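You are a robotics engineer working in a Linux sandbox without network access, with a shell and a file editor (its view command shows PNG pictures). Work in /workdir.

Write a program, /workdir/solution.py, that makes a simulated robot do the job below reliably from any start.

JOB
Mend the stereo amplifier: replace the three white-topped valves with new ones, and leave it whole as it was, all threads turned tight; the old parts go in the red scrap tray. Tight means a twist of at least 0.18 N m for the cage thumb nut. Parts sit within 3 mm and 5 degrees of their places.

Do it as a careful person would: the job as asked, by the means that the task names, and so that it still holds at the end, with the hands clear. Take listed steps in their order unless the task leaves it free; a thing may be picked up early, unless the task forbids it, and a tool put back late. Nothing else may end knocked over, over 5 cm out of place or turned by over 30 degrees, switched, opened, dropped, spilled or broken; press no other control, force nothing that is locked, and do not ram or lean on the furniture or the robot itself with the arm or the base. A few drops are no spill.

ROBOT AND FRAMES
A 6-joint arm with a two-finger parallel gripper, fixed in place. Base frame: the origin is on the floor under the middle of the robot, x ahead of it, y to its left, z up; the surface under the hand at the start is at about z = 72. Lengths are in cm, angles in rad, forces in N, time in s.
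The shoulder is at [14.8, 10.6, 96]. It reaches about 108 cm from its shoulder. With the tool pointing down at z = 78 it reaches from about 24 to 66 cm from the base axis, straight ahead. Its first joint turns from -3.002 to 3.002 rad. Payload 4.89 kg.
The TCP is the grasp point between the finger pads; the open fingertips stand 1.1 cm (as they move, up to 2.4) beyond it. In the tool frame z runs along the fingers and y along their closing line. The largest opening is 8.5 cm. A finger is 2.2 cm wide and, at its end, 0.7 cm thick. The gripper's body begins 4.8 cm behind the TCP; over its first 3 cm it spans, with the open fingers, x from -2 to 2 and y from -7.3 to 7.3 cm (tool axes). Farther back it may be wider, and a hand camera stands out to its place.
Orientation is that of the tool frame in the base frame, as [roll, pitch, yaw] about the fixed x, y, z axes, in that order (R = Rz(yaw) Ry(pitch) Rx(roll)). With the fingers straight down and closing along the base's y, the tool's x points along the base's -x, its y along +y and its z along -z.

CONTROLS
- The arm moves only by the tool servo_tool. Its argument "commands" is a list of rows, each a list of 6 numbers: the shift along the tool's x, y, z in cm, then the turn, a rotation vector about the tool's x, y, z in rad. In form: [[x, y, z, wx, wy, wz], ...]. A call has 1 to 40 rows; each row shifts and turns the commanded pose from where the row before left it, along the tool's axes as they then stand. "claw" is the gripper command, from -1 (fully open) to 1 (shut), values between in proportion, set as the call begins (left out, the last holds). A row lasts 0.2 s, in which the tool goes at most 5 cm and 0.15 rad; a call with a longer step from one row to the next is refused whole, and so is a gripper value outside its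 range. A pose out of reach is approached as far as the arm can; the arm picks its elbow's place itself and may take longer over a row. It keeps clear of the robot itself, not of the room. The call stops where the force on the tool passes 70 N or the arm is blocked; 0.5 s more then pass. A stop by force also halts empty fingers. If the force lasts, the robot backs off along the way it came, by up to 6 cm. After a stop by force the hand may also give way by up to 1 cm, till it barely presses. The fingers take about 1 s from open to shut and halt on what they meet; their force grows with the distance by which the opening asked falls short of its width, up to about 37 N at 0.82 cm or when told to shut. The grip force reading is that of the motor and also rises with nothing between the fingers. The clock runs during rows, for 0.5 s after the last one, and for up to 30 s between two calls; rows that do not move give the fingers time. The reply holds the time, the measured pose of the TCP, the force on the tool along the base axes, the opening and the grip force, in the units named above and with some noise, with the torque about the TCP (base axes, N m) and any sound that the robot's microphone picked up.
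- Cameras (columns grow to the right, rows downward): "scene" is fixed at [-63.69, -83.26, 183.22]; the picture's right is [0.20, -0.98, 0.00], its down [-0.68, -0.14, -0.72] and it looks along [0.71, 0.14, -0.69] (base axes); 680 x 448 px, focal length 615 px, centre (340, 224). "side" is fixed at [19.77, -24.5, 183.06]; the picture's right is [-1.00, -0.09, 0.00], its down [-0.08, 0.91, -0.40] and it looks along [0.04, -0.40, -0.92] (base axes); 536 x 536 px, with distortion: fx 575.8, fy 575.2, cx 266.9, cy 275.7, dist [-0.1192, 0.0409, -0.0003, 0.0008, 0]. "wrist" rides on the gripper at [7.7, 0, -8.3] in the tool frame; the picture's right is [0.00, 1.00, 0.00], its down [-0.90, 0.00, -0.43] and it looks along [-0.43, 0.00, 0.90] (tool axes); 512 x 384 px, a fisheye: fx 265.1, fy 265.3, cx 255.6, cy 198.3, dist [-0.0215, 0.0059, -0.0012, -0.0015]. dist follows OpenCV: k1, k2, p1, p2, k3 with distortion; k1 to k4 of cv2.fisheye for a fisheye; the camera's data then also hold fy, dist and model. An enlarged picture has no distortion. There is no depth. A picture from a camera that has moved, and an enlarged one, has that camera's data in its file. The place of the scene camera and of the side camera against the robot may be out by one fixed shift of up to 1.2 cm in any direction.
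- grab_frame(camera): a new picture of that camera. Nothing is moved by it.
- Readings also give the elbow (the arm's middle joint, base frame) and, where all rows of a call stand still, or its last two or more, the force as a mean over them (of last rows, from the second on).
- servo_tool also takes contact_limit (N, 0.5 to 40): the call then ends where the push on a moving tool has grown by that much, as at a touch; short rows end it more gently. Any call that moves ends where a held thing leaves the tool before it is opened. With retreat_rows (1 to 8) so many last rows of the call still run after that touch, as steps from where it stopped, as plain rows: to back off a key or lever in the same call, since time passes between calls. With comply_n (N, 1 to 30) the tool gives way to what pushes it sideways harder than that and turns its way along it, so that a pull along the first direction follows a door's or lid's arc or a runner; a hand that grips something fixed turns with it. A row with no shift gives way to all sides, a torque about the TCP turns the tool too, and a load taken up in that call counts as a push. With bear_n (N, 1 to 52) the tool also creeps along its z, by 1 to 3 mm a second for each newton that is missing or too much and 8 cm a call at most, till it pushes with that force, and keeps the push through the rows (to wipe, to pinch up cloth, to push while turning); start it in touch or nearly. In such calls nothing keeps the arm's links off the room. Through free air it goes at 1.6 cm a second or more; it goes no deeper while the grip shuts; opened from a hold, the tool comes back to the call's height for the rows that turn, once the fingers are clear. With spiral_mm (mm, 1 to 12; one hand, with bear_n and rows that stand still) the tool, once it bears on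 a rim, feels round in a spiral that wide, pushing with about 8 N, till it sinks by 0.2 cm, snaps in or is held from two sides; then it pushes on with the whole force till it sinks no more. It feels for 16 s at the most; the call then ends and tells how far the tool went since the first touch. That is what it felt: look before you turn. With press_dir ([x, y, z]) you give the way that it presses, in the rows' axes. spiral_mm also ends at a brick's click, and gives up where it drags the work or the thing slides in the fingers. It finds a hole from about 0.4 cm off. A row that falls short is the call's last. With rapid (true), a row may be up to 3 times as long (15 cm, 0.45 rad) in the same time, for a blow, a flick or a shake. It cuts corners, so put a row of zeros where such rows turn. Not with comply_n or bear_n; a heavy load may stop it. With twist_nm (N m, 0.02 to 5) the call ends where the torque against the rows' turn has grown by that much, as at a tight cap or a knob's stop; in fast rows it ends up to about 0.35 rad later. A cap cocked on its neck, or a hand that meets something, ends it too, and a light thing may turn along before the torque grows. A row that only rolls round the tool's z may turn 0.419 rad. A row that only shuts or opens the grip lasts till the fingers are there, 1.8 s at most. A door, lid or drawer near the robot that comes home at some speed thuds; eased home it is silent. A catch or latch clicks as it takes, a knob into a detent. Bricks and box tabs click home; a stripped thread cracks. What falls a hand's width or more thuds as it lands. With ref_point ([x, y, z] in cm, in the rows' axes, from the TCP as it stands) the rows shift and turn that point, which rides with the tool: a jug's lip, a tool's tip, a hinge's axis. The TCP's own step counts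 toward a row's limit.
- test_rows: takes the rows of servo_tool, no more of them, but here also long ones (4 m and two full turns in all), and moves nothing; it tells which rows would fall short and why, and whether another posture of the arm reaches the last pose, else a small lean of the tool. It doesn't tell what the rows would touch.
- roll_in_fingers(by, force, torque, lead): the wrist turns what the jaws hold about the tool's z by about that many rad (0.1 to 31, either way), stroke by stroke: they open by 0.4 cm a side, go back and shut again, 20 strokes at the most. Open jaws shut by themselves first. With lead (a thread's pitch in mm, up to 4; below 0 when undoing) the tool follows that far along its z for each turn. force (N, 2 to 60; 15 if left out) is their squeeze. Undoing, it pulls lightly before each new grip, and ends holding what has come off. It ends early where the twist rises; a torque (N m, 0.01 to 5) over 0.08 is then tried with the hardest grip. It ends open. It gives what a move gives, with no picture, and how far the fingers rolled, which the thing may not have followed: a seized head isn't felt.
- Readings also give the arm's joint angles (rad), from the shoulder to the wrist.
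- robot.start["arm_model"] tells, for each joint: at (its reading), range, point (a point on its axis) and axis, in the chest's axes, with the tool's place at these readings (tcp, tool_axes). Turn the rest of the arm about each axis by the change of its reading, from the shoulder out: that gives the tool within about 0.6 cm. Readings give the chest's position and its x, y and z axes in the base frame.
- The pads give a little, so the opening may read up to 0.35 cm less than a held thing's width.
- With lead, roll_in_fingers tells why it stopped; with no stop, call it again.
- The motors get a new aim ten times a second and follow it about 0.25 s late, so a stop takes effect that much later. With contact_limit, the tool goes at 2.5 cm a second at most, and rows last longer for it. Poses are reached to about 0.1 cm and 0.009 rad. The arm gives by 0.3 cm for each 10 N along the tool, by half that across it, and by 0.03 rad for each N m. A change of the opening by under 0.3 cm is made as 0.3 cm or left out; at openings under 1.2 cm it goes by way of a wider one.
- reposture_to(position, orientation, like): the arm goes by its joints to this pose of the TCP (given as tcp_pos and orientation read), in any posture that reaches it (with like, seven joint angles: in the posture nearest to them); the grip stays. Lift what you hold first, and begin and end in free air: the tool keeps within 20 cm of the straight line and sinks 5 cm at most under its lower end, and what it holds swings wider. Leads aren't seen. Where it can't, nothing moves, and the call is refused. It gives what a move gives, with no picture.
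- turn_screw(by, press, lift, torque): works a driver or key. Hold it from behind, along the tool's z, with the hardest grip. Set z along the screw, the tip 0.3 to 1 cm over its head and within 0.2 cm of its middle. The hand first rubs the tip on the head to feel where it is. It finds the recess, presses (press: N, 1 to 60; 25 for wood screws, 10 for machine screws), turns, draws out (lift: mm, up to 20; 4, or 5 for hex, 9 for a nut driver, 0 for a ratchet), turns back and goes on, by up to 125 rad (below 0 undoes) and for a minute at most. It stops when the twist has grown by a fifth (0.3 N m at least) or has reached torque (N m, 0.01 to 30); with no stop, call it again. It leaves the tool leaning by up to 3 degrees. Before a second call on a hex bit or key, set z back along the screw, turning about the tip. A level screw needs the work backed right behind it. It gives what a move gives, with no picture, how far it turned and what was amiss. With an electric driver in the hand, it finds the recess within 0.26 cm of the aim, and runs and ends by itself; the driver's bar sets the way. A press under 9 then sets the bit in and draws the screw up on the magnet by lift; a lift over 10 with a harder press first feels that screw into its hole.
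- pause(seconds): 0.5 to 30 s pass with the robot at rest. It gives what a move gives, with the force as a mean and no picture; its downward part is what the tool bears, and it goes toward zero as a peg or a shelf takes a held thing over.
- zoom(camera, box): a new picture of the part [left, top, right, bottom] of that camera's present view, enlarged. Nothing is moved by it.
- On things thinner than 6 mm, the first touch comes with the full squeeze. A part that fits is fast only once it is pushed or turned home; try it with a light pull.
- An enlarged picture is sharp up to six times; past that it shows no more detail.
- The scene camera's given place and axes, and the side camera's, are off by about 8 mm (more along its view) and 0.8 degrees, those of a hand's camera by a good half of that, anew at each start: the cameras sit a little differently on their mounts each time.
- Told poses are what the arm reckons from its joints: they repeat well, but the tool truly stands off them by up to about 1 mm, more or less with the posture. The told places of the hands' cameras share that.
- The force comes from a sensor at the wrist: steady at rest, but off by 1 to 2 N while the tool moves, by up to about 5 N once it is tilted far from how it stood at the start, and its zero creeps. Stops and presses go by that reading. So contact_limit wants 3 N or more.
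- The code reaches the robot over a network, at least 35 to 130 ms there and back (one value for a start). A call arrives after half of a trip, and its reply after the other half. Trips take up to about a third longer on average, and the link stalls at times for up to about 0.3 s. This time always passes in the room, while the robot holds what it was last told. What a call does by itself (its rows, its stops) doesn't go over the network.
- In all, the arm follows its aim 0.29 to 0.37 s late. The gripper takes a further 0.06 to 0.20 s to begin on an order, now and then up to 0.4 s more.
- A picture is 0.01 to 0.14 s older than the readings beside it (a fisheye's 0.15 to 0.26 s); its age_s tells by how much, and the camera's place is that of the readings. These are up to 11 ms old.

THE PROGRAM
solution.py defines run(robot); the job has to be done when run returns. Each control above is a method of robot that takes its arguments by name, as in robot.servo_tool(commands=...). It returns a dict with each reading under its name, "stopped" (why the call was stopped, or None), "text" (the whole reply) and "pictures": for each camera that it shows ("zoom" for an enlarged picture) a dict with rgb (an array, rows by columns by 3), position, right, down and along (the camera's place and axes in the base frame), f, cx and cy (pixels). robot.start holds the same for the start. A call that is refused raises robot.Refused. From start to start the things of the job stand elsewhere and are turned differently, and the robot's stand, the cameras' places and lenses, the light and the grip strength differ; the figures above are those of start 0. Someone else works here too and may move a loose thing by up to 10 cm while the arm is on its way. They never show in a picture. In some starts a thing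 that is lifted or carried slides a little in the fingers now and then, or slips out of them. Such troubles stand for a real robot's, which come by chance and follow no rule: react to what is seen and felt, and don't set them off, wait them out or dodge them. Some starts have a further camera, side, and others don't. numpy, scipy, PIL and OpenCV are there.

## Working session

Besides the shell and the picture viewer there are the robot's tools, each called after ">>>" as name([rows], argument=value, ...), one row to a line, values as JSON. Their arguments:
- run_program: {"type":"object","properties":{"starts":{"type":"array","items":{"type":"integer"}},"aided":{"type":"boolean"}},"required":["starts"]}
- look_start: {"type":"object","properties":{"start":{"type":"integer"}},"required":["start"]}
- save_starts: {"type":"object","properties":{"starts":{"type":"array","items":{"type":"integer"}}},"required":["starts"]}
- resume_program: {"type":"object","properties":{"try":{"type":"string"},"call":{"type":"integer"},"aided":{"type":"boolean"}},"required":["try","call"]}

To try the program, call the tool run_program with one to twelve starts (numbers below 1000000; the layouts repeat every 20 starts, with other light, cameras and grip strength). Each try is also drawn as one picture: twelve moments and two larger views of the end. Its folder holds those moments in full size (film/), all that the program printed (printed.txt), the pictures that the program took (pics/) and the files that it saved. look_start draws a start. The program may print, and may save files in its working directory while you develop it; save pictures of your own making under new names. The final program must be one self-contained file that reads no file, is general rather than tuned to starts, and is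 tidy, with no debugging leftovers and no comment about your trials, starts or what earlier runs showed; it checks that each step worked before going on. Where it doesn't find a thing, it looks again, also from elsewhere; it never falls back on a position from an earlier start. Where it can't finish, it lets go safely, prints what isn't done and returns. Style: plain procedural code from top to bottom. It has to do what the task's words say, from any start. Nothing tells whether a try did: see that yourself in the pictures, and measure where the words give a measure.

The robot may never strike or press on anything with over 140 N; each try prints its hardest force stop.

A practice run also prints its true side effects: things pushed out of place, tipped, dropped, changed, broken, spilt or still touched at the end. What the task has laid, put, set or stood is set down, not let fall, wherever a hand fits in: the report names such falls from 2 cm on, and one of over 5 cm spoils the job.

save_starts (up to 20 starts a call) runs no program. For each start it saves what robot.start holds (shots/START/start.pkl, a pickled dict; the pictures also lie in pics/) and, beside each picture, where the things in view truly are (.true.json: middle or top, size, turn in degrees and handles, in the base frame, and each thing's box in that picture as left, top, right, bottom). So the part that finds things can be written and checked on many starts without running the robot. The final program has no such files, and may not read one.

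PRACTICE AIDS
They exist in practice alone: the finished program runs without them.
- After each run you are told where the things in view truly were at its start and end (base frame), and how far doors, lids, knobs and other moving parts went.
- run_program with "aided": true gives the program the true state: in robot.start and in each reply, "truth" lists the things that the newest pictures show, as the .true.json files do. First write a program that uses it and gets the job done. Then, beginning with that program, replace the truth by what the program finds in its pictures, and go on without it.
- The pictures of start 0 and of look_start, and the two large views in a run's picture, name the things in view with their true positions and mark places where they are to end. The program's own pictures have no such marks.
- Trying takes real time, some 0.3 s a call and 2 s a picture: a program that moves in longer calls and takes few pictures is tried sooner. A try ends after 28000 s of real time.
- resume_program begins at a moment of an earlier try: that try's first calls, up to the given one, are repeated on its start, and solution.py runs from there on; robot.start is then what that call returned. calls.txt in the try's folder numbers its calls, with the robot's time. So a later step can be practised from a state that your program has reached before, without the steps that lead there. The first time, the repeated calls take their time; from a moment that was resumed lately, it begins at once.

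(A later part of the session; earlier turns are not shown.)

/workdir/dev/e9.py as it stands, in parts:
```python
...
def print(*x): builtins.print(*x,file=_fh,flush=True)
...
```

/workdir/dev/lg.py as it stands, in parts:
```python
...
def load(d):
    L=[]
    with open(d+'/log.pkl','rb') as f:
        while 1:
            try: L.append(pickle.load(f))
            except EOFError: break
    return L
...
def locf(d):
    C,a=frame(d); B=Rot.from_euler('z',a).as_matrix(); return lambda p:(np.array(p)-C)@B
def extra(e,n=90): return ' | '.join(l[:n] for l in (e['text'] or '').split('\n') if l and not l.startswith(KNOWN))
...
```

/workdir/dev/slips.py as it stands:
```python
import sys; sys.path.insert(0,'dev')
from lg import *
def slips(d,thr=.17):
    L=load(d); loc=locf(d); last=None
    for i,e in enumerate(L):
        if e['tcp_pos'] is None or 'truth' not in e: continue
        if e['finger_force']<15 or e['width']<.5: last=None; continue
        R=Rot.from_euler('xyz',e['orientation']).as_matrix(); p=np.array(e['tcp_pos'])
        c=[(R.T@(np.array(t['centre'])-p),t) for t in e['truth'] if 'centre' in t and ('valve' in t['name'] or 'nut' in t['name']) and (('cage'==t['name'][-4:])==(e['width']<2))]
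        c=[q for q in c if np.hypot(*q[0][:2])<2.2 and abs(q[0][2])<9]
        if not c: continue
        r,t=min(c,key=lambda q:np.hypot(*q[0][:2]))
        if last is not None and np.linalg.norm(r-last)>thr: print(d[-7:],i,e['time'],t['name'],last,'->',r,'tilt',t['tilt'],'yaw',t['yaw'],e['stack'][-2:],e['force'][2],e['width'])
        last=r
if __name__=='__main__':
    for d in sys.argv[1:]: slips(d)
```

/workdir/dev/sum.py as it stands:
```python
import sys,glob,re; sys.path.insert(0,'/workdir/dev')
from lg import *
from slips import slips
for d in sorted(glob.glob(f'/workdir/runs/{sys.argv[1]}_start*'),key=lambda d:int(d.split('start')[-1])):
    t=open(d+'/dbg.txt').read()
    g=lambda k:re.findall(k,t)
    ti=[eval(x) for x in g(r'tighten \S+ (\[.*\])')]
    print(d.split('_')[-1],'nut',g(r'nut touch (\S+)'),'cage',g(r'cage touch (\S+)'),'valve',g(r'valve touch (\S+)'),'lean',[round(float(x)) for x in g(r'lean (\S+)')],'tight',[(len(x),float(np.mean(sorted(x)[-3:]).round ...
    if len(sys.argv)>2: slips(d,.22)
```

>>> run_program(starts=[21,22,23,25,27,28,31,32,35,37,38,39], aided=true)

```text
start 21: the program ran to its end; ended at 764 s after 343 calls; force stops 0; side effects: none; picture: runs/016_start21/film.png
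truly, at the start (base frame, cm): valve cage middle [29.7, -46.7, 86.4], turned -135.0 degrees; mirror-topped valve middle [62.2, -30.4, 79.6], turned -135.0 degrees; mirror-topped valve middle [58.3, -34.3, 79.6], turned -135.0 degrees; mirror-topped valve middle [28.1, -48.3, 84.4], turned -135.0 degrees; mirror-topped valve middle [54.5, -38.2, 79.6], turned -135.0 degrees; cage thumb nut middle [37.3, -39.0, 90.6], turned -135.0 degrees; cage thumb nut middle [22.1, -54.3, 90.6], turned -135.0 degrees; white-topped valve middle [34.6, -41.8, 84.4], turned -135.0 degrees; white-topped valve middle [31.3, -45.0, 84.4], turned -135.0 degrees; white-topped valve middle [24.8, -51.5, 84.4], turned -135.0 degrees; scrap top [16.6, -76.0, 75.2], turned -135.0 degrees; polishing cloth middle [-23.8, -92.3, 74.0], its own corners [[-23.0, -95.4, 72.4], [-22.3, -102.5, 72.2], [-20.8, -89.0, 72.1], [-23.7, -79.7, 72.1]], 22% lying open
truly, at the end (base frame, cm): valve cage middle [46.7, -22.6, 81.2], turned -135.0 degrees; mirror-topped valve middle [31.4, -45.0, 84.4], turned -133.0 degrees; mirror-topped valve middle [24.9, -51.6, 84.4], turned -124.0 degrees; mirror-topped valve middle [28.1, -48.3, 84.4], turned -135.0 degrees; mirror-topped valve middle [51.0, -41.1, 77.2], turned -3.0 degrees; cage thumb nut middle [26.5, -35.5, 75.5], turned -150.0 degrees; cage thumb nut middle [18.8, -43.4, 75.5], turned -129.0 degrees; white-topped valve middle [13.8, -79.5, 76.8], turned -134.0 degrees; white-topped valve middle [16.8, -76.1, 76.8], turned 46.0 degrees; white-topped valve middle [20.1, -72.4, 76.8], turned -134.0 degrees; scrap top [16.6, -76.0, 75.2], turned -135.0 degrees; stereo amplifier middle [32.2, -49.1, 83.1], turned -135.0 degrees; beige repair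 board middle [31.8, -48.8, 74.0], turned -135.0 degrees; leaflet middle [52.6, -74.0, 85.3], turned -132.0 degrees
truly, parts that move: badge press plunger slides from 0 (shut) to 31 (open) mm: -0 at the start, -0 to -0 on the way, -0 at the end; badge die slide slides from 0 (shut) to 100 (open) mm: 0 at the start, 0 to 0 on the way, 0 at the end
mishap fit_valve (6.9,) a new valve does not go into its socket
mishap fit_valve (6.9,) a new valve was not found
mishap fit_valve (-6.9,) a new valve was not found
mishap fit_valve (-6.9,) a new valve was not found
mishap fit_valve (-6.9,) a new valve was not found
mishap fit_valve (-6.9,) a new valve was not found
Stopped because a new valve was not found. Not done: fitting the new valves, closing the amplifier.

start 22: the program ran to its end; ended at 25 s after 44 calls; force stops 0; side effects: none; picture: runs/016_start22/film.png
truly, at the start (base frame, cm): valve cage middle [26.2, -64.3, 86.4], turned -135.0 degrees; mirror-topped valve middle [58.7, -48.1, 79.6], turned -135.0 degrees; mirror-topped valve middle [54.8, -52.0, 79.6], turned -135.0 degrees; mirror-topped valve middle [24.5, -66.0, 84.4], turned -135.0 degrees; mirror-topped valve middle [50.9, -55.9, 79.6], turned -135.0 degrees; cage thumb nut middle [33.8, -56.7, 90.6], turned -135.0 degrees; cage thumb nut middle [18.5, -72.0, 90.6], turned -135.0 degrees; white-topped valve middle [31.1, -59.5, 84.4], turned -135.0 degrees; white-topped valve middle [27.8, -62.7, 84.4], turned -135.0 degrees; white-topped valve middle [21.3, -69.2, 84.4], turned -135.0 degrees; scrap top [13.1, -93.7, 75.2], turned -135.0 degrees
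truly, at the end (base frame, cm): valve cage middle [26.2, -64.3, 86.4], turned -135.0 degrees; mirror-topped valve middle [58.7, -48.1, 79.6], turned -135.0 degrees; mirror-topped valve middle [54.8, -52.0, 79.6], turned -135.0 degrees; mirror-topped valve middle [24.5, -66.0, 84.4], turned -135.0 degrees; mirror-topped valve middle [50.9, -55.9, 79.6], turned -135.0 degrees; cage thumb nut middle [33.8, -56.7, 90.6], turned -135.0 degrees; cage thumb nut middle [18.5, -72.0, 90.6], turned -135.0 degrees; white-topped valve middle [31.1, -59.5, 84.4], turned -135.0 degrees; white-topped valve middle [27.8, -62.7, 84.4], turned -135.0 degrees; white-topped valve middle [21.3, -69.2, 84.4], turned -135.0 degrees; scrap top [13.1, -93.7, 75.2], turned -135.0 degrees
mishap survey_bench () the amplifier was not found
mishap survey_bench () the amplifier was not found
mishap survey_bench () the amplifier was not found
mishap survey_bench () the amplifier was not found
Stopped because the amplifier was not found. Not done: opening the amplifier, scrapping the old valves, fitting the new valves, closing the amplifier.

start 23: the program ran to its end; ended at 754 s after 325 calls; force stops 0; side effects: none; picture: runs/016_start23/film.png
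truly, at the start (base frame, cm): valve cage middle [26.2, -57.3, 86.4], turned -135.0 degrees; mirror-topped valve middle [58.7, -41.0, 79.6], turned -135.0 degrees; mirror-topped valve middle [54.8, -44.9, 79.6], turned -135.0 degrees; mirror-topped valve middle [24.5, -58.9, 84.4], turned -135.0 degrees; mirror-topped valve middle [50.9, -48.8, 79.6], turned -135.0 degrees; cage thumb nut middle [33.8, -49.6, 90.6], turned -135.0 degrees; cage thumb nut middle [18.5, -64.9, 90.6], turned -135.0 degrees; white-topped valve middle [31.0, -52.4, 84.4], turned -135.0 degrees; white-topped valve middle [27.8, -55.6, 84.4], turned -135.0 degrees; white-topped valve middle [21.3, -62.2, 84.4], turned -135.0 degrees; scrap top [13.1, -86.6, 75.2], turned -135.0 degrees
truly, at the end (base frame, cm): valve cage middle [43.1, -33.2, 81.2], turned -135.0 degrees; mirror-topped valve middle [54.9, -44.1, 77.6], turned -49.0 degrees; mirror-topped valve middle [27.8, -55.7, 84.4], turned -127.0 degrees; mirror-topped valve middle [24.5, -58.9, 84.4], turned -135.0 degrees; mirror-topped valve middle [21.1, -62.0, 84.4], turned -134.0 degrees; cage thumb nut middle [23.1, -46.3, 75.5], turned -145.0 degrees; cage thumb nut middle [15.3, -54.0, 75.5], turned -124.0 degrees; white-topped valve middle [9.4, -90.8, 76.8], turned 45.0 degrees; white-topped valve middle [13.3, -87.1, 76.8], turned 46.0 degrees; white-topped valve middle [16.6, -83.2, 76.8], turned 45.0 degrees; scrap top [13.1, -86.6, 75.2], turned -135.0 degrees; stereo amplifier middle [28.6, -59.7, 83.1], turned -135.0 degrees; blue lead plug middle [71.9, -29.9, 72.7], turned 137.0 degrees; beige repair board middle [28.3, -59.4, 74.0], turned -135.0 degrees; blue lead plug middle [76.9, -34.9, 72.7], turned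 -46.0 degrees
truly, parts that move: badge press plunger slides from 0 (shut) to 31 (open) mm: -0 at the start, -0 to -0 on the way, -0 at the end; badge die slide slides from 0 (shut) to 100 (open) mm: 0 at the start, 0 to 0 on the way, 0 at the end
mishap fit_valve (-6.9,) a new valve does not go into its socket
mishap fit_valve (-6.9,) a new valve was not found
mishap fit_valve (-6.9,) a new valve was not found
mishap fit_valve (-6.9,) a new valve was not found
Stopped because a new valve was not found. Not done: fitting the new valves, closing the amplifier.

start 25: the program ran to its end; ended at 1352 s after 573 calls; force stops 0; side effects: none; picture: runs/016_start25/film.png
truly, at the start (base frame, cm): valve cage middle [22.6, -60.8, 86.4], turned -135.0 degrees; mirror-topped valve middle [55.2, -44.5, 79.6], turned -135.0 degrees; mirror-topped valve middle [51.3, -48.4, 79.6], turned -135.0 degrees; mirror-topped valve middle [21.0, -62.4, 84.4], turned -135.0 degrees; mirror-topped valve middle [47.4, -52.3, 79.6], turned -135.0 degrees; cage thumb nut middle [30.3, -53.2, 90.6], turned -135.0 degrees; cage thumb nut middle [15.0, -68.4, 90.6], turned -135.0 degrees; white-topped valve middle [27.5, -55.9, 84.4], turned -135.0 degrees; white-topped valve middle [24.3, -59.2, 84.4], turned -135.0 degrees; white-topped valve middle [17.8, -65.7, 84.4], turned -135.0 degrees; scrap top [9.6, -90.2, 75.2], turned -135.0 degrees; stereo amplifier middle [25.1, -63.3, 83.1], turned -135.0 degrees
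truly, at the end (base frame, cm): valve cage middle [22.7, -60.9, 86.4], turned -135.0 degrees; mirror-topped valve middle [27.5, -55.9, 84.4], turned -131.0 degrees; mirror-topped valve middle [24.3, -59.2, 84.3], turned -131.0 degrees; mirror-topped valve middle [21.0, -62.4, 84.4], turned -135.0 degrees; mirror-topped valve middle [17.8, -65.7, 84.3], turned -120.0 degrees; cage thumb nut middle [30.3, -53.2, 90.6], turned -162.0 degrees; cage thumb nut middle [15.0, -68.4, 90.6], turned 157.0 degrees; white-topped valve middle [5.2, -95.0, 76.7], turned 47.0 degrees; white-topped valve middle [9.7, -89.9, 76.8], turned 43.0 degrees; white-topped valve middle [13.2, -86.3, 76.8], turned -134.0 degrees; scrap top [9.6, -90.2, 75.2], turned -135.0 degrees; stereo amplifier middle [25.1, -63.3, 83.1], turned -135.0 degrees; beige repair board middle [24.8, -62.9, 74.0], turned -135.0 degrees
truly, parts that move: badge press plunger slides from 0 (shut) to 31 (open) mm: -0 at the start, -0 to -0 on the way, -0 at the end; badge die slide slides from 0 (shut) to 100 (open) mm: 0 at the start, 0 to 0 on the way, 0 at the end
mishap fit_valve (6.9,) a new valve does not go into its socket
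mishap fit_nut (1,) a nut has moved
The three valves are replaced and the amplifier is closed.

start 27: the program ran to its end; ended at 1108 s after 537 calls; force stops 0; side effects: none; picture: runs/016_start27/film.png
truly, at the start (base frame, cm): valve cage middle [33.2, -57.3, 86.4], turned -135.0 degrees; mirror-topped valve middle [65.8, -41.0, 79.6], turned -135.0 degrees; mirror-topped valve middle [61.9, -44.9, 79.6], turned -135.0 degrees; mirror-topped valve middle [31.6, -58.9, 84.4], turned -135.0 degrees; mirror-topped valve middle [58.0, -48.8, 79.6], turned -135.0 degrees; cage thumb nut middle [40.9, -49.6, 90.6], turned -135.0 degrees; cage thumb nut middle [25.6, -64.9, 90.6], turned -135.0 degrees; white-topped valve middle [38.1, -52.4, 84.4], turned -135.0 degrees; white-topped valve middle [34.9, -55.6, 84.4], turned -135.0 degrees; white-topped valve middle [28.4, -62.1, 84.4], turned -135.0 degrees; scrap top [20.2, -86.6, 75.2], turned -135.0 degrees
truly, at the end (base frame, cm): valve cage middle [33.2, -57.3, 86.4], turned -135.0 degrees; mirror-topped valve middle [38.1, -52.4, 84.4], turned -134.0 degrees; mirror-topped valve middle [34.9, -55.6, 84.3], turned -133.0 degrees; mirror-topped valve middle [31.6, -58.9, 84.4], turned -135.0 degrees; mirror-topped valve middle [28.4, -62.2, 84.4], turned -132.0 degrees; cage thumb nut middle [40.9, -49.6, 90.6], turned 175.0 degrees; cage thumb nut middle [25.6, -64.9, 90.6], turned -167.0 degrees; white-topped valve middle [17.7, -89.5, 76.8], turned -132.0 degrees; white-topped valve middle [20.4, -86.5, 76.8], turned -134.0 degrees; white-topped valve middle [23.8, -82.5, 76.8], turned -134.0 degrees; scrap top [20.2, -86.6, 75.2], turned -135.0 degrees; stereo amplifier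 middle [35.7, -59.7, 83.1], turned -135.0 degrees; beige repair board middle [35.4, -59.4, 74.0], turned -135.0 degrees
truly, parts that move: badge press plunger slides from 0 (shut) to 31 (open) mm: -0 at the start, -0 to -0 on the way, -0 at the end; badge die slide slides from 0 (shut) to 100 (open) mm: 0 at the start, 0 to 0 on the way, 0 at the end
mishap fit_cage () the cage has moved
The three valves are replaced and the amplifier is closed.

start 28: the program ran to its end; ended at 1061 s after 484 calls; force stops 0; side effects: none; picture: runs/016_start28/film.png
truly, at the start (base frame, cm): valve cage middle [36.8, -60.8, 86.4], turned -135.0 degrees; mirror-topped valve middle [69.3, -44.5, 79.6], turned -135.0 degrees; mirror-topped valve middle [65.4, -48.4, 79.6], turned -135.0 degrees; mirror-topped valve middle [35.2, -62.4, 84.4], turned -135.0 degrees; mirror-topped valve middle [61.5, -52.3, 79.6], turned -135.0 degrees; cage thumb nut middle [44.4, -53.2, 90.6], turned -135.0 degrees; cage thumb nut middle [29.1, -68.4, 90.6], turned -135.0 degrees; white-topped valve middle [41.7, -55.9, 84.4], turned -135.0 degrees; white-topped valve middle [38.4, -59.2, 84.4], turned -135.0 degrees; white-topped valve middle [31.9, -65.7, 84.4], turned -135.0 degrees; scrap top [23.7, -90.2, 75.2], turned -135.0 degrees
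truly, at the end (base frame, cm): valve cage middle [36.8, -60.9, 86.4], turned -135.0 degrees; mirror-topped valve middle [41.7, -55.9, 84.3], turned -133.0 degrees; mirror-topped valve middle [38.2, -59.2, 84.5], turned -134.0 degrees; mirror-topped valve middle [35.2, -62.4, 84.4], turned -135.0 degrees; mirror-topped valve middle [32.0, -65.8, 84.4], turned -133.0 degrees; cage thumb nut middle [44.4, -53.2, 90.6], turned 180.0 degrees; cage thumb nut middle [29.2, -68.4, 90.6], turned -158.0 degrees; white-topped valve middle [20.1, -94.1, 76.8], turned 45.0 degrees; white-topped valve middle [23.7, -90.4, 76.8], turned 44.0 degrees; white-topped valve middle [27.3, -86.5, 76.8], turned 44.0 degrees; scrap top [23.7, -90.1, 75.2], turned -135.0 degrees; stereo amplifier middle [39.3, -63.3, 83.1], turned -135.0 degrees; beige repair board middle [38.9, -62.9, 74.0], turned -135.0 degrees
truly, parts that move: badge press plunger slides from 0 (shut) to 31 (open) mm: -0 at the start, -0 to -0 on the way, -0 at the end; badge die slide slides from 0 (shut) to 100 (open) mm: 0 at the start, 0 to 0 on the way, 0 at the end
The three valves are replaced and the amplifier is closed.

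start 31: the program ran to its end; ended at 1033 s after 478 calls; force stops 0; side effects: none; picture: runs/016_start31/film.png
truly, at the start (base frame, cm): valve cage middle [26.2, -50.2, 86.4], turned -135.0 degrees; mirror-topped valve middle [58.7, -33.9, 79.6], turned -135.0 degrees; mirror-topped valve middle [54.8, -37.8, 79.6], turned -135.0 degrees; mirror-topped valve middle [24.5, -51.8, 84.4], turned -135.0 degrees; mirror-topped valve middle [50.9, -41.7, 79.6], turned -135.0 degrees; cage thumb nut middle [33.8, -42.6, 90.6], turned -135.0 degrees; cage thumb nut middle [18.5, -57.8, 90.6], turned -135.0 degrees; white-topped valve middle [31.1, -45.3, 84.4], turned -135.0 degrees; white-topped valve middle [27.8, -48.6, 84.4], turned -135.0 degrees; white-topped valve middle [21.3, -55.1, 84.4], turned -135.0 degrees; scrap top [13.1, -79.5, 75.2], turned -135.0 degrees; stereo amplifier middle [28.6, -52.7, 83.1], turned -135.0 degrees
truly, at the end (base frame, cm): valve cage middle [26.2, -50.1, 86.4], turned -135.0 degrees; mirror-topped valve middle [30.9, -45.2, 84.4], turned -134.0 degrees; mirror-topped valve middle [27.8, -48.5, 84.4], turned -133.0 degrees; mirror-topped valve middle [24.5, -51.8, 84.4], turned -135.0 degrees; mirror-topped valve middle [21.4, -55.0, 84.4], turned -133.0 degrees; cage thumb nut middle [33.8, -42.6, 90.6], turned 176.0 degrees; cage thumb nut middle [18.5, -57.8, 90.6], turned 159.0 degrees; white-topped valve middle [9.6, -83.3, 76.8], turned -134.0 degrees; white-topped valve middle [13.0, -80.0, 76.8], turned 46.0 degrees; white-topped valve middle [16.1, -75.8, 76.8], turned -134.0 degrees; scrap top [12.8, -79.7, 75.2], turned -135.0 degrees; stereo amplifier middle [28.6, -52.7, 83.1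], turned -135.0 degrees; beige repair board middle [28.3, -52.3, 74.0], turned -135.0 degrees
truly, parts that move: badge press plunger slides from 0 (shut) to 31 (open) mm: -0 at the start, -0 to -0 on the way, -0 at the end; badge die slide slides from 0 (shut) to 100 (open) mm: 0 at the start, 0 to 0 on the way, 0 at the end
The three valves are replaced and the amplifier is closed.

start 32: the program ran to its end; ended at 461 s after 237 calls; force stops 0; side effects: none; picture: runs/016_start32/film.png
truly, at the start (base frame, cm): valve cage middle [19.1, -57.3, 86.4], turned -135.0 degrees; mirror-topped valve middle [51.6, -41.0, 79.6], turned -135.0 degrees; mirror-topped valve middle [47.7, -44.9, 79.6], turned -135.0 degrees; mirror-topped valve middle [17.5, -58.9, 84.4], turned -135.0 degrees; mirror-topped valve middle [43.9, -48.8, 79.6], turned -135.0 degrees; cage thumb nut middle [26.7, -49.6, 90.6], turned -135.0 degrees; cage thumb nut middle [11.5, -64.9, 90.6], turned -135.0 degrees; white-topped valve middle [24.0, -52.4, 84.4], turned -135.0 degrees; white-topped valve middle [20.7, -55.6, 84.4], turned -135.0 degrees; white-topped valve middle [14.2, -62.2, 84.4], turned -135.0 degrees; scrap top [6.0, -86.6, 75.2], turned -135.0 degrees
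truly, at the end (base frame, cm): valve cage middle [36.5, -32.8, 81.2], turned -135.0 degrees; mirror-topped valve middle [51.6, -41.0, 79.6], turned -135.0 degrees; mirror-topped valve middle [47.7, -44.9, 79.6], turned -135.0 degrees; mirror-topped valve middle [17.5, -58.9, 84.4], turned -135.0 degrees; mirror-topped valve middle [43.9, -48.8, 79.6], turned -135.0 degrees; cage thumb nut middle [15.9, -46.4, 75.5], turned -137.0 degrees; cage thumb nut middle [8.2, -54.1, 75.5], turned -119.0 degrees; white-topped valve middle [2.2, -91.3, 76.8], turned 45.0 degrees; white-topped valve middle [6.2, -86.7, 76.8], turned 45.0 degrees; white-topped valve middle [9.4, -83.0, 76.8], turned 48.0 degrees; scrap top [6.0, -86.6, 75.2], turned -135.0 degrees; red scrap tray middle [6.0, -86.6, 76.5], turned -135.0 degrees; badge press plunger middle [9.2, -120.9, 85.7], slid to -0.0 (shut 0.0, open 3.1); polishing cloth middle [-34.4, -102.9, 74.0], its own corners [[-33.6, -106.1, 72.4], [-32.9, -113.2, 72.2], [-31.4, -99.6, 72.1], [-34.3, -90.3, 72.1]], 22% lying open; badge die slide middle [8.4, -120.1, 74.2], slid to 0.0 (shut 0.0, open 10.0); stereo amplifier middle [21.6, -59.7, 83.1], turned -135.0 degrees
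truly, parts that move: badge press plunger slides from 0 (shut) to 31 (open) mm: -0 at the start, -0 to -0 on the way, -0 at the end; badge die slide slides from 0 (shut) to 100 (open) mm: 0 at the start, 0 to 0 on the way, 0 at the end
mishap fit_valve (6.9,) a place is out of reach
Stopped because a place is out of reach. Not done: fitting the new valves, closing the amplifier.
The hand could not be taken clear: a place is out of reach.

start 35: the program ran to its end; ended at 1128 s after 483 calls; force stops 0; side effects: none; picture: runs/016_start35/film.png
truly, at the start (base frame, cm): valve cage middle [60.8, 29.7, 86.4], turned -45.0 degrees; mirror-topped valve middle [44.5, 62.2, 79.6], turned -45.0 degrees; mirror-topped valve middle [48.4, 58.4, 79.6], turned -45.0 degrees; mirror-topped valve middle [62.4, 28.1, 84.4], turned -45.0 degrees; mirror-topped valve middle [52.3, 54.5, 79.6], turned -45.0 degrees; cage thumb nut middle [53.2, 37.4, 90.6], turned -45.0 degrees; cage thumb nut middle [68.4, 22.1, 90.6], turned -45.0 degrees; white-topped valve middle [55.9, 34.6, 84.4], turned -45.0 degrees; white-topped valve middle [59.2, 31.3, 84.4], turned -45.0 degrees; white-topped valve middle [65.7, 24.8, 84.4], turned -45.0 degrees; scrap top [90.1, 16.7, 75.2], turned -45.0 degrees
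truly, at the end (base frame, cm): valve cage middle [60.6, 29.8, 86.4], turned -46.0 degrees; mirror-topped valve middle [56.0, 34.6, 84.4], turned -41.0 degrees; mirror-topped valve middle [59.3, 31.3, 84.4], turned -41.0 degrees; mirror-topped valve middle [62.4, 28.1, 84.4], turned -45.0 degrees; mirror-topped valve middle [65.7, 24.8, 84.3], turned -42.0 degrees; cage thumb nut middle [53.1, 37.4, 90.6], turned -94.0 degrees; cage thumb nut middle [68.4, 22.1, 90.6], turned -94.0 degrees; white-topped valve middle [93.4, 14.0, 76.8], turned -42.0 degrees; white-topped valve middle [90.1, 16.9, 76.8], turned -44.0 degrees; white-topped valve middle [86.4, 20.0, 76.8], turned -44.0 degrees; scrap top [90.1, 16.7, 75.2], turned -45.0 degrees; stereo amplifier middle [63.3, 32.2, 83.1], turned -45.0 degrees; beige repair board middle [62.9, 31.8, 74.0], turned -45.0 degrees
truly, parts that move: badge press plunger slides from 0 (shut) to 31 (open) mm: -0 at the start, -0 to -0 on the way, -0 at the end; badge die slide slides from 0 (shut) to 100 (open) mm: 0 at the start, 0 to 0 on the way, 0 at the end
The three valves are replaced and the amplifier is closed.

start 37: the program ran to its end; ended at 870 s after 416 calls; force stops 0; side effects: none; picture: runs/016_start37/film.png
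truly, at the start (base frame, cm): valve cage middle [15.6, -53.7, 86.4], turned -135.0 degrees; mirror-topped valve middle [48.1, -37.5, 79.6], turned -135.0 degrees; mirror-topped valve middle [44.2, -41.4, 79.6], turned -135.0 degrees; mirror-topped valve middle [13.9, -55.4, 84.4], turned -135.0 degrees; mirror-topped valve middle [40.3, -45.2, 79.6], turned -135.0 degrees; cage thumb nut middle [23.2, -46.1, 90.6], turned -135.0 degrees; cage thumb nut middle [7.9, -61.4, 90.6], turned -135.0 degrees; white-topped valve middle [20.4, -48.9, 84.4], turned -135.0 degrees; white-topped valve middle [17.2, -52.1, 84.4], turned -135.0 degrees; white-topped valve middle [10.7, -58.6, 84.4], turned -135.0 degrees; scrap top [2.5, -83.1, 75.2], turned -135.0 degrees; stereo amplifier middle [18.0, -56.2, 83.1], turned -135.0 degrees; beige repair board middle [17.7, -55.9, 74.0], turned -135.0 degrees; leaflet middle [41.0, -78.7, 85.3], turned -141.0 degrees
truly, at the end (base frame, cm): valve cage middle [15.5, -53.8, 86.4], turned -135.0 degrees; mirror-topped valve middle [20.4, -48.9, 84.4], turned -134.0 degrees; mirror-topped valve middle [17.2, -52.1, 84.4], turned -133.0 degrees; mirror-topped valve middle [13.9, -55.4, 84.4], turned -135.0 degrees; mirror-topped valve middle [10.7, -58.6, 84.3], turned -132.0 degrees; cage thumb nut middle [20.3, -37.8, 75.5], turned 0.0 degrees; cage thumb nut middle [-2.2, -65.7, 75.5], turned -121.0 degrees; white-topped valve middle [-0.6, -87.1, 76.8], turned -134.0 degrees; white-topped valve middle [2.7, -82.8, 76.8], turned -134.0 degrees; white-topped valve middle [6.2, -79.4, 76.8], turned -132.0 degrees; scrap top [2.5, -83.1, 75.2], turned -135.0 degrees; stereo amplifier middle [18.0, -56.2, 83.1], turned -135.0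 degrees; beige repair board middle [17.7, -55.9, 74.0], turned -135.0 degrees
truly, parts that move: badge press plunger slides from 0 (shut) to 31 (open) mm: -0 at the start, -0 to -0 on the way, -0 at the end; badge die slide slides from 0 (shut) to 100 (open) mm: 0 at the start, 0 to 0 on the way, 0 at the end
mishap fit_nut (0,) a nut has moved
mishap fit_nut (0,) something is in the way of the hand
mishap fit_nut (0,) something is in the way of the hand
mishap fit_nut (0,) something is in the way of the hand
Stopped because something is in the way of the hand. Not done: closing the amplifier.

start 38: the program ran to its end; ended at 1014 s after 465 calls; force stops 0; side effects: none; picture: runs/016_start38/film.png
truly, at the start (base frame, cm): valve cage middle [26.2, -43.1, 86.4], turned -135.0 degrees; mirror-topped valve middle [58.7, -26.9, 79.6], turned -135.0 degrees; mirror-topped valve middle [54.8, -30.7, 79.6], turned -135.0 degrees; mirror-topped valve middle [24.5, -44.8, 84.4], turned -135.0 degrees; mirror-topped valve middle [50.9, -34.6, 79.6], turned -135.0 degrees; cage thumb nut middle [33.8, -35.5, 90.6], turned -135.0 degrees; cage thumb nut middle [18.5, -50.8, 90.6], turned -135.0 degrees; white-topped valve middle [31.0, -38.2, 84.4], turned -135.0 degrees; white-topped valve middle [27.8, -41.5, 84.4], turned -135.0 degrees; white-topped valve middle [21.3, -48.0, 84.4], turned -135.0 degrees; scrap top [13.1, -72.5, 75.2], turned -135.0 degrees; stereo amplifier middle [28.6, -45.6, 83.1], turned -135.0 degrees
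truly, at the end (base frame, cm): valve cage middle [26.1, -43.1, 86.4], turned -135.0 degrees; mirror-topped valve middle [31.1, -38.2, 84.4], turned -120.0 degrees; mirror-topped valve middle [27.6, -41.5, 84.4], turned -133.0 degrees; mirror-topped valve middle [24.5, -44.8, 84.4], turned -135.0 degrees; mirror-topped valve middle [21.3, -48.0, 84.4], turned -121.0 degrees; cage thumb nut middle [33.8, -35.5, 90.6], turned 173.0 degrees; cage thumb nut middle [18.5, -50.8, 90.6], turned -143.0 degrees; white-topped valve middle [10.0, -76.5, 76.8], turned -133.0 degrees; white-topped valve middle [13.5, -72.5, 76.8], turned -134.0 degrees; white-topped valve middle [16.6, -69.1, 76.8], turned 46.0 degrees; scrap top [13.1, -72.5, 75.2], turned -135.0 degrees; stereo amplifier middle [28.6, -45.6, 83.1], turned -135.0 degrees; beige repair board middle [28.3, -45.2, 74.0], turned -135.0 degrees
truly, parts that move: badge press plunger slides from 0 (shut) to 31 (open) mm: -0 at the start, -0 to -0 on the way, -0 at the end; badge die slide slides from 0 (shut) to 100 (open) mm: 0 at the start, 0 to 0 on the way, 0 at the end
The three valves are replaced and the amplifier is closed.

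start 39: the program ran to its end; ended at 482 s after 253 calls; force stops 0; side effects: none; picture: runs/016_start39/film.png
truly, at the start (base frame, cm): valve cage middle [26.2, -64.3, 86.4], turned -135.0 degrees; mirror-topped valve middle [58.7, -48.1, 79.6], turned -135.0 degrees; mirror-topped valve middle [54.8, -52.0, 79.6], turned -135.0 degrees; mirror-topped valve middle [24.5, -66.0, 84.4], turned -135.0 degrees; mirror-topped valve middle [50.9, -55.9, 79.6], turned -135.0 degrees; cage thumb nut middle [33.8, -56.7, 90.6], turned -135.0 degrees; cage thumb nut middle [18.5, -72.0, 90.6], turned -135.0 degrees; white-topped valve middle [31.0, -59.5, 84.4], turned -135.0 degrees; white-topped valve middle [27.8, -62.7, 84.4], turned -135.0 degrees; white-topped valve middle [21.3, -69.2, 84.4], turned -135.0 degrees; scrap top [13.1, -93.7, 75.2], turned -135.0 degrees; stereo amplifier middle [28.6, -66.8, 83.1], turned -135.0 degrees; beige repair board middle [28.3, -66.5, 74.0], turned -135.0 degrees
truly, at the end (base frame, cm): valve cage middle [43.2, -40.3, 81.2], turned -135.0 degrees; mirror-topped valve middle [58.7, -48.1, 79.6], turned -135.0 degrees; mirror-topped valve middle [54.8, -52.0, 79.6], turned -135.0 degrees; mirror-topped valve middle [24.5, -66.0, 84.4], turned -135.0 degrees; mirror-topped valve middle [50.9, -55.9, 79.6], turned -135.0 degrees; cage thumb nut middle [23.0, -53.4, 75.5], turned -142.0 degrees; cage thumb nut middle [15.2, -61.2, 75.5], turned -124.0 degrees; white-topped valve middle [9.9, -97.6, 76.8], turned -133.0 degrees; white-topped valve middle [13.2, -94.0, 76.8], turned 46.0 degrees; white-topped valve middle [16.4, -90.0, 76.8], turned -134.0 degrees; scrap top [13.1, -93.7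, 75.2], turned -135.0 degrees; teal band t-shirt middle [72.9, -11.9, 75.1], its own corners (two of the hem, then the upper outer ends) [[68.2, -16.8, 72.2], [72.0, -12.3, 72.1], [82.1, -16.4, 72.1], [63.7, -10.5, 72.1]], the middle of its top edge [80.6, -5.4, 72.2], 21% lying open
truly, parts that move: badge press plunger slides from 0 (shut) to 31 (open) mm: -0 at the start, -0 to -0 on the way, -0 at the end; badge die slide slides from 0 (shut) to 100 (open) mm: 0 at the start, 0 to 0 on the way, 0 at the end
mishap fit_valve (6.9,) a new valve was not found
mishap fit_valve (6.9,) a new valve was not found
mishap fit_valve (6.9,) a new valve was not found
mishap fit_valve (6.9,) a new valve was not found
Stopped because a new valve was not found. Not done: fitting the new valves, closing the amplifier.
```

```bash
cd /workdir
python3 dev/sum.py 016 | cut -c1-260; for s in 21 23 25; do echo == $s; grep -h "valve touch\|spiral\|MISHAP" runs/016_start$s/dbg.txt | head -14| cut -c1-150; done
```

```text
start21 nut [] cage [] valve ['0.63', '0.72', '0.57', '0.66', '0.65', '0.66', '0.66'] lean [57, 57, 57] tight [] minring 0.22
start22 nut [] cage [] valve [] lean [] tight [] minring None
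start23 nut [] cage [] valve ['0.7', '0.66', '0.79', '0.66', '0.63', '0.58', '0.55'] lean [57, 57, 57] tight [] minring 0.26
start25 nut ['-0.03', '-0.02', '-0.04'] cage ['0.04'] valve ['0.56', '0.62', '0.58', '0.71', '0.72', '0.63', '0.8', '0.68', '0.65', '0.66', '0.77', '0.64'] lean [57, 57, 57, 57, 57, 57, 57, 57, 57] tight [(12, 0.3), (10, 0.36)] minring 0.0
start27 nut ['-0.08', '-0.07', '-0.06'] cage ['-0.03'] valve ['0.68', '0.7', '0.61', '0.71', '0.78', '0.66'] lean [57, 57, 57, 57, 57, 57, 57, 57, 57] tight [(16, 0.26), (9, 0.27)] minring 0.17
start28 nut ['-0.01', '-0.03', '-0.03', '-0.01'] cage ['0.04'] valve ['0.7', '0.63', '0.78', '0.67', '0.8', '0.68'] lean [57, 57, 57, 57] tight [(9, 0.27), (13, 0.31)] minring 0.41
start31 nut ['-0.05', '-0.01', '-0.02'] cage ['0.02'] valve ['0.65', '0.78', '0.62', '0.85', '0.72', '0.61'] lean [57, 57, 57, 57] tight [(9, 0.29), (12, 0.33)] minring 0.42
start32 nut [] cage [] valve [] lean [57, 57, 57, 57] tight [] minring 0.42
start35 nut ['-0.07', '-0.11'] cage ['-0.03'] valve ['0.61', '0.7', '0.57', '0.62', '0.58', '0.6', '0.59', '0.54'] lean [57, 57, 57] tight [(8, 0.03), (12, 0.33), (10, 0.27)] minring 0.56
start37 nut [] cage ['0.01'] valve ['0.73', '0.7', '0.77', '0.57', '0.57', '0.77', '0.63'] lean [57, 57, 57, 57, 57, 57, 57] tight [] minring 0.0
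start38 nut ['0.73', '0.72'] cage ['-0.09'] valve ['0.78', '0.68', '0.59', '0.6', '0.59'] lean [57, 57, 57] tight [(11, 0.25), (13, 0.31)] minring 0.58
start39 nut [] cage [] valve [] lean [57, 57, 57] tight [] minring 0.04
== 21
[241] valve touch 0.63 [ 0.02 -0.    6.79]
[242] spiral None False
[245] valve touch 0.72 [ 0.02 -0.    6.79]
[246] spiral None False
[249] valve touch 0.57 [ 0.02 -0.    6.79]
[250] spiral None False
[251] MISHAP a new valve does not go into its socket None
[263] MISHAP a new valve was not found None
[283] valve touch 0.66 [-0.01 -0.    6.84]
[284] spiral None False
[287] valve touch 0.65 [-0.01 -0.    6.84]
[288] spiral stopped in row 3: it sank and bears again, or is held from two sides; the commanded pose is now the measured one True
[309] valve touch 0.66 [-0.03 -0.    6.8 ]
[310] spiral None False
== 23
[239] valve touch 0.7 [-0.05 -0.    6.85]
[240] spiral stopped in row 3: it sank and bears again, or is held from two sides; the commanded pose is now the measured one True
[259] valve touch 0.66 [ 0.   -0.    6.87]
[260] spiral None False
[263] valve touch 0.79 [ 0.   -0.    6.87]
[264] spiral None False
[267] valve touch 0.66 [ 0.   -0.    6.87]
[268] spiral stopped in row 3: it sank and bears again, or is held from two sides; the commanded pose is now the measured one True
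[288] valve touch 0.63 [ 0.04 -0.    6.8 ]
[289] spiral None False
[292] valve touch 0.58 [ 0.04 -0.    6.8 ]
[293] spiral None False
[296] valve touch 0.55 [ 0.04 -0.    6.8 ]
[297] spiral None False
== 25
[283] valve touch 0.56 [-0.01 -0.    6.77]
[284] spiral None False
[287] valve touch 0.62 [-0.01 -0.    6.77]
[288] spiral None False
[291] valve touch 0.58 [-0.01 -0.    6.77]
[292] spiral None False
[293] MISHAP a new valve does not go into its socket None
[319] valve touch 0.71 [-0.05  0.    6.91]
[320] spiral None False
[323] valve touch 0.72 [-0.05  0.    6.91]
[324] spiral None False
[327] valve touch 0.63 [-0.05  0.    6.91]
[328] spiral stopped in row 3: it sank and bears again, or is held from two sides; the commanded pose is now the measured one True
[348] valve touch 0.8 [-0.03 -0.    6.85]
```

```bash
cd /workdir && echo == 22; python3 - <<'E'
import sys; sys.path.insert(0,'/workdir/dev')
from lg import *
d='/workdir/runs/016_start22'; L=load(d); loc=locf(d)
for i,e in enumerate(L[:12]): print(i,e['call'],None if e['tcp_pos'] is None else loc(e['tcp_pos']),e['args'].get('commands'),extra(e,200)[:200])
d='/workdir/runs/016_start32'; L=load(d); loc=locf(d)
for i in range(len(L)-16,len(L)): e=L[i]; print(i,e['call'],None if e['tcp_pos'] is None else (loc(e['tcp_pos']),e['joint angles']),e['stack'][-3:-1],extra(e,200)[:160])
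E
echo == 39; tail -12 runs/016_start39/dbg.txt | cut -c1-150; grep -h "holder with" runs/016*/dbg.txt
```

```text
== 22
0 start [ 42.09 -28.78 113.47] None 
1 test_rows None (3, [-5.732, 49.409, -1.335, -0.0, 0.001, 1.286]) would fall short: row 3 (row 3: the arm would meet the robot's body; short by 48.4 cm and 0.0 rad; another posture of the arm reaches the last pose)
2 test_rows None (3, [-72.153, 61.066, -1.309, -0.0, 0.001, 1.082]) would fall short: row 3 (row 3: joint 3 at its end (1 is at the shoulder); short by 75.9 cm and 0.0 rad; no clear posture reaches the last pose from here)
3 test_rows None (3, [-5.668, 50.409, -1.336, -0.0, 0.001, 1.27]) would fall short: row 3 (row 3: the arm would meet the robot's body; short by 49.3 cm and 0.0 rad; another posture of the arm reaches the last pose)
4 test_rows None (3, [24.595, 0.0, -1.344, 0.0, 0.001, 1.956]) would fall short: row 3 (row 3: the arm would meet the robot's body; short by 24.1 cm and 0.0 rad; no clear posture reaches the last pose from here; it does with the tool turned by [0.192, 0.489, 0.0]
5 test_rows None (3, [10.692, 44.943, -1.342, -0.0, 0.001, 1.356]) would fall short: row 3 (row 3: the arm would meet the robot's body; short by 45.3 cm and 0.0 rad; another posture of the arm reaches the last pose)
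6 test_rows None (3, [-26.158, 74.186, -1.351, -0.0, 0.0, 0.756]) would fall short: row 3 (row 3: the arm would meet the robot's body; short by 77.9 cm and 0.0 rad; another posture of the arm reaches the last pose)
7 test_rows None (3, [10.692, 44.943, -1.342, -0.0, 0.001, 1.356]) would fall short: row 3 (row 3: the arm would meet the robot's body; short by 45.3 cm and 0.0 rad; another posture of the arm reaches the last pose)
8 test_rows None (3, [24.595, 0.0, -1.344, 0.0, 0.001, 1.956]) would fall short: row 3 (row 3: the arm would meet the robot's body; short by 24.1 cm and 0.0 rad; no clear posture reaches the last pose from here; it does with the tool turned by [0.192, 0.489, 0.0]
9 test_rows None (3, [10.693, -44.942, -1.356, 0.0, 0.0, 2.556]) would fall short: row 3 (row 3: the arm would meet the robot's body; short by 45.6 cm and 0.0 rad; another posture of the arm reaches the last pose)
10 test_rows None (3, [-26.158, -74.185, -1.374, 0.001, -0.0, 3.156]) would fall short: row 3 (row 3: the arm would meet the robot's body; short by 78.1 cm and 0.0 rad; another posture of the arm reaches the last pose)
11 servo_tool [ 42.1  -28.8  113.47] (1, [0.0, 0.0, 0.0, 0.0, 0.0, 0.0]) 
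222 servo_tool (array([25.04,  9.58, 79.85]), [-1.953, 0.984, 0.0, 1.503, 2.974, 0.663, 2.159]) ['feel_down:402', 'scrap_valve:966'] stopped in row 14: the force on the tool changed by as much as was asked; the commanded pose now lies on the row's line, as far along as the tool got
223 servo_tool (array([25.04,  9.58, 79.85]), [-1.953, 0.984, 0.0, 1.504, 2.974, 0.663, 2.159]) ['servo:314', 'scrap_valve:969'] 
224 servo_tool (array([25.16,  7.07, 83.46]), [-1.988, 0.89, 0.0, 1.569, 2.904, 0.648, 2.108]) ['go:345', 'scrap_valve:972'] 
225 servo_tool (array([25.07,  9.53, 86.64]), [-1.953, 0.862, 0.0, 1.52, 2.869, 0.663, 2.159]) ['go:345', 'scrap_valve:973'] 
226 grab_frame None ['look:450', 'scrap_valve:974'] taken
227 servo_tool (array([ 25.06,   9.55, 103.09]), [-1.953, 0.625, 0.0, 1.447, 2.557, 0.663, 2.159]) ['go:345', 'scrap_valve:975'] 
228 servo_tool (array([  6.89,  -0.07, 103.09]), [-1.656, 0.312, 0.0, 1.492, 1.805, 1.571, 2.22]) ['go:345', 'scrap_valve:976'] 
229 servo_tool (array([  6.89,  -0.07, 103.07]), [-1.655, 0.312, 0.0, 1.496, 1.808, 1.573, 0.7]) ['travel:380', 'fit_valve:982'] 
230 servo_tool (array([14.46, -0.08, 97.32]), [-1.728, 0.464, 0.0, 1.431, 1.897, 1.573, 0.628]) ['travel:383', 'fit_valve:982'] 
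231 zoom None ['rings_seen:466', 'fit_valve:983'] 4.48 times; it has an f, cx and cy of its own
232 servo_tool (array([14.44, -0.07, 97.33]), [-1.73, 0.463, 0.0, 1.433, 1.899, 1.569, -0.314]) ['travel:380', 'fit_valve:986'] 
233 servo_tool (array([37.95,  5.69, 97.3 ]), [-1.833, 1.223, 0.0, 0.063, 1.288, 1.569, -0.415]) ['travel:382', 'fit_valve:986'] out of reach, approached as far as the arm can: row 7 (row 7: joint 3 at its end (1 is at the shoulder); short by 1.3 cm and 0.0 rad)
234 servo_tool (array([37.94,  5.69, 97.3 ]), [-1.833, 1.225, 0.0, 0.059, 1.286, 1.569, -0.415]) ['set_jaws:414', 'let_go:653'] 
235 servo_tool (array([37.83,  5.57, 98.3 ]), [-1.833, 1.23, 0.0, 0.023, 1.26, 1.569, -0.415]) ['rise:372', 'let_go:654'] out of reach, approached as far as the arm can: row 1 (row 1: joint 3 at its end (1 is at the shoulder); short by 2.2 cm and 0.0 rad)
236 servo_tool (array([37.84,  5.58, 98.33]), [-1.833, 1.23, 0.0, 0.023, 1.26, 1.569, -0.415]) ['servo:314', 'set_jaws:414'] 
237 servo_tool (array([37.71,  5.53, 99.2 ]), [-1.833, 1.22, 0.0, 0.021, 1.253, 1.569, -0.415]) ['go:345', 'rise:372'] out of reach, approached as far as the arm can: row 1 (row 1: joint 3 at its end (1 is at the shoulder); short by 2.0 cm and 0.0 rad)
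== 39
[227] STEP fit_valve (6.9,) 436.5
[230] rings (1.74, 0) 0.93 [-0.01  0.    0.  ] [np.float64(1.736), np.float64(0.976)]
[234] rings (1.5, -1.6) 0.04 [-0.8  -0.11  0.  ] [np.float64(1.475), np.float64(1.166)]
[234] MISHAP a new valve was not found None
[236] STEP fit_valve (6.9,) 451.9
[239] rings (1.74, 0) 0.93 [0.02 0.06 0.  ] [np.float64(1.739), np.float64(0.977)]
[243] rings (1.5, -1.6) 0.05 [-0.66  0.8   0.  ] [np.float64(1.471), np.float64(1.193)]
[243] MISHAP a new valve was not found None
[245] STEP fit_valve (6.9,) 467.2
[248] rings (1.74, 0) 0.93 [0.01 0.03 0.  ] [np.float64(1.736), np.float64(0.976)]
[252] rings (1.5, -1.6) 0.12 [-0.13 -0.97  0.  ] [np.float64(1.507), np.float64(1.183)]
[252] MISHAP a new valve was not found None
[42] the holder with the new valves 0.69 [-28.81  11.41   0.  ]
[39] the holder with the new valves 0.7 [-28.73  11.5    0.  ]
[39] the holder with the new valves 0.7 [-28.81  11.41   0.  ]
[39] the holder with the new valves 0.7 [-28.92  11.37   0.  ]
[40] the holder with the new valves 0.69 [-28.88  11.49   0.  ]
[39] the holder with the new valves 0.7 [-28.89  11.49   0.  ]
[39] the holder with the new valves 0.68 [45.67 -1.12  0.  ]
[38] the holder with the new valves 0.7 [-28.8  11.4   0. ]
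[40] the holder with the new valves 0.72 [-28.92  11.37   0.  ]
[39] the holder with the new valves 0.7 [-28.88  11.49   0.  ]
[40] the holder with the new valves 0.67 [-50.    -4.58   0.  ]
```

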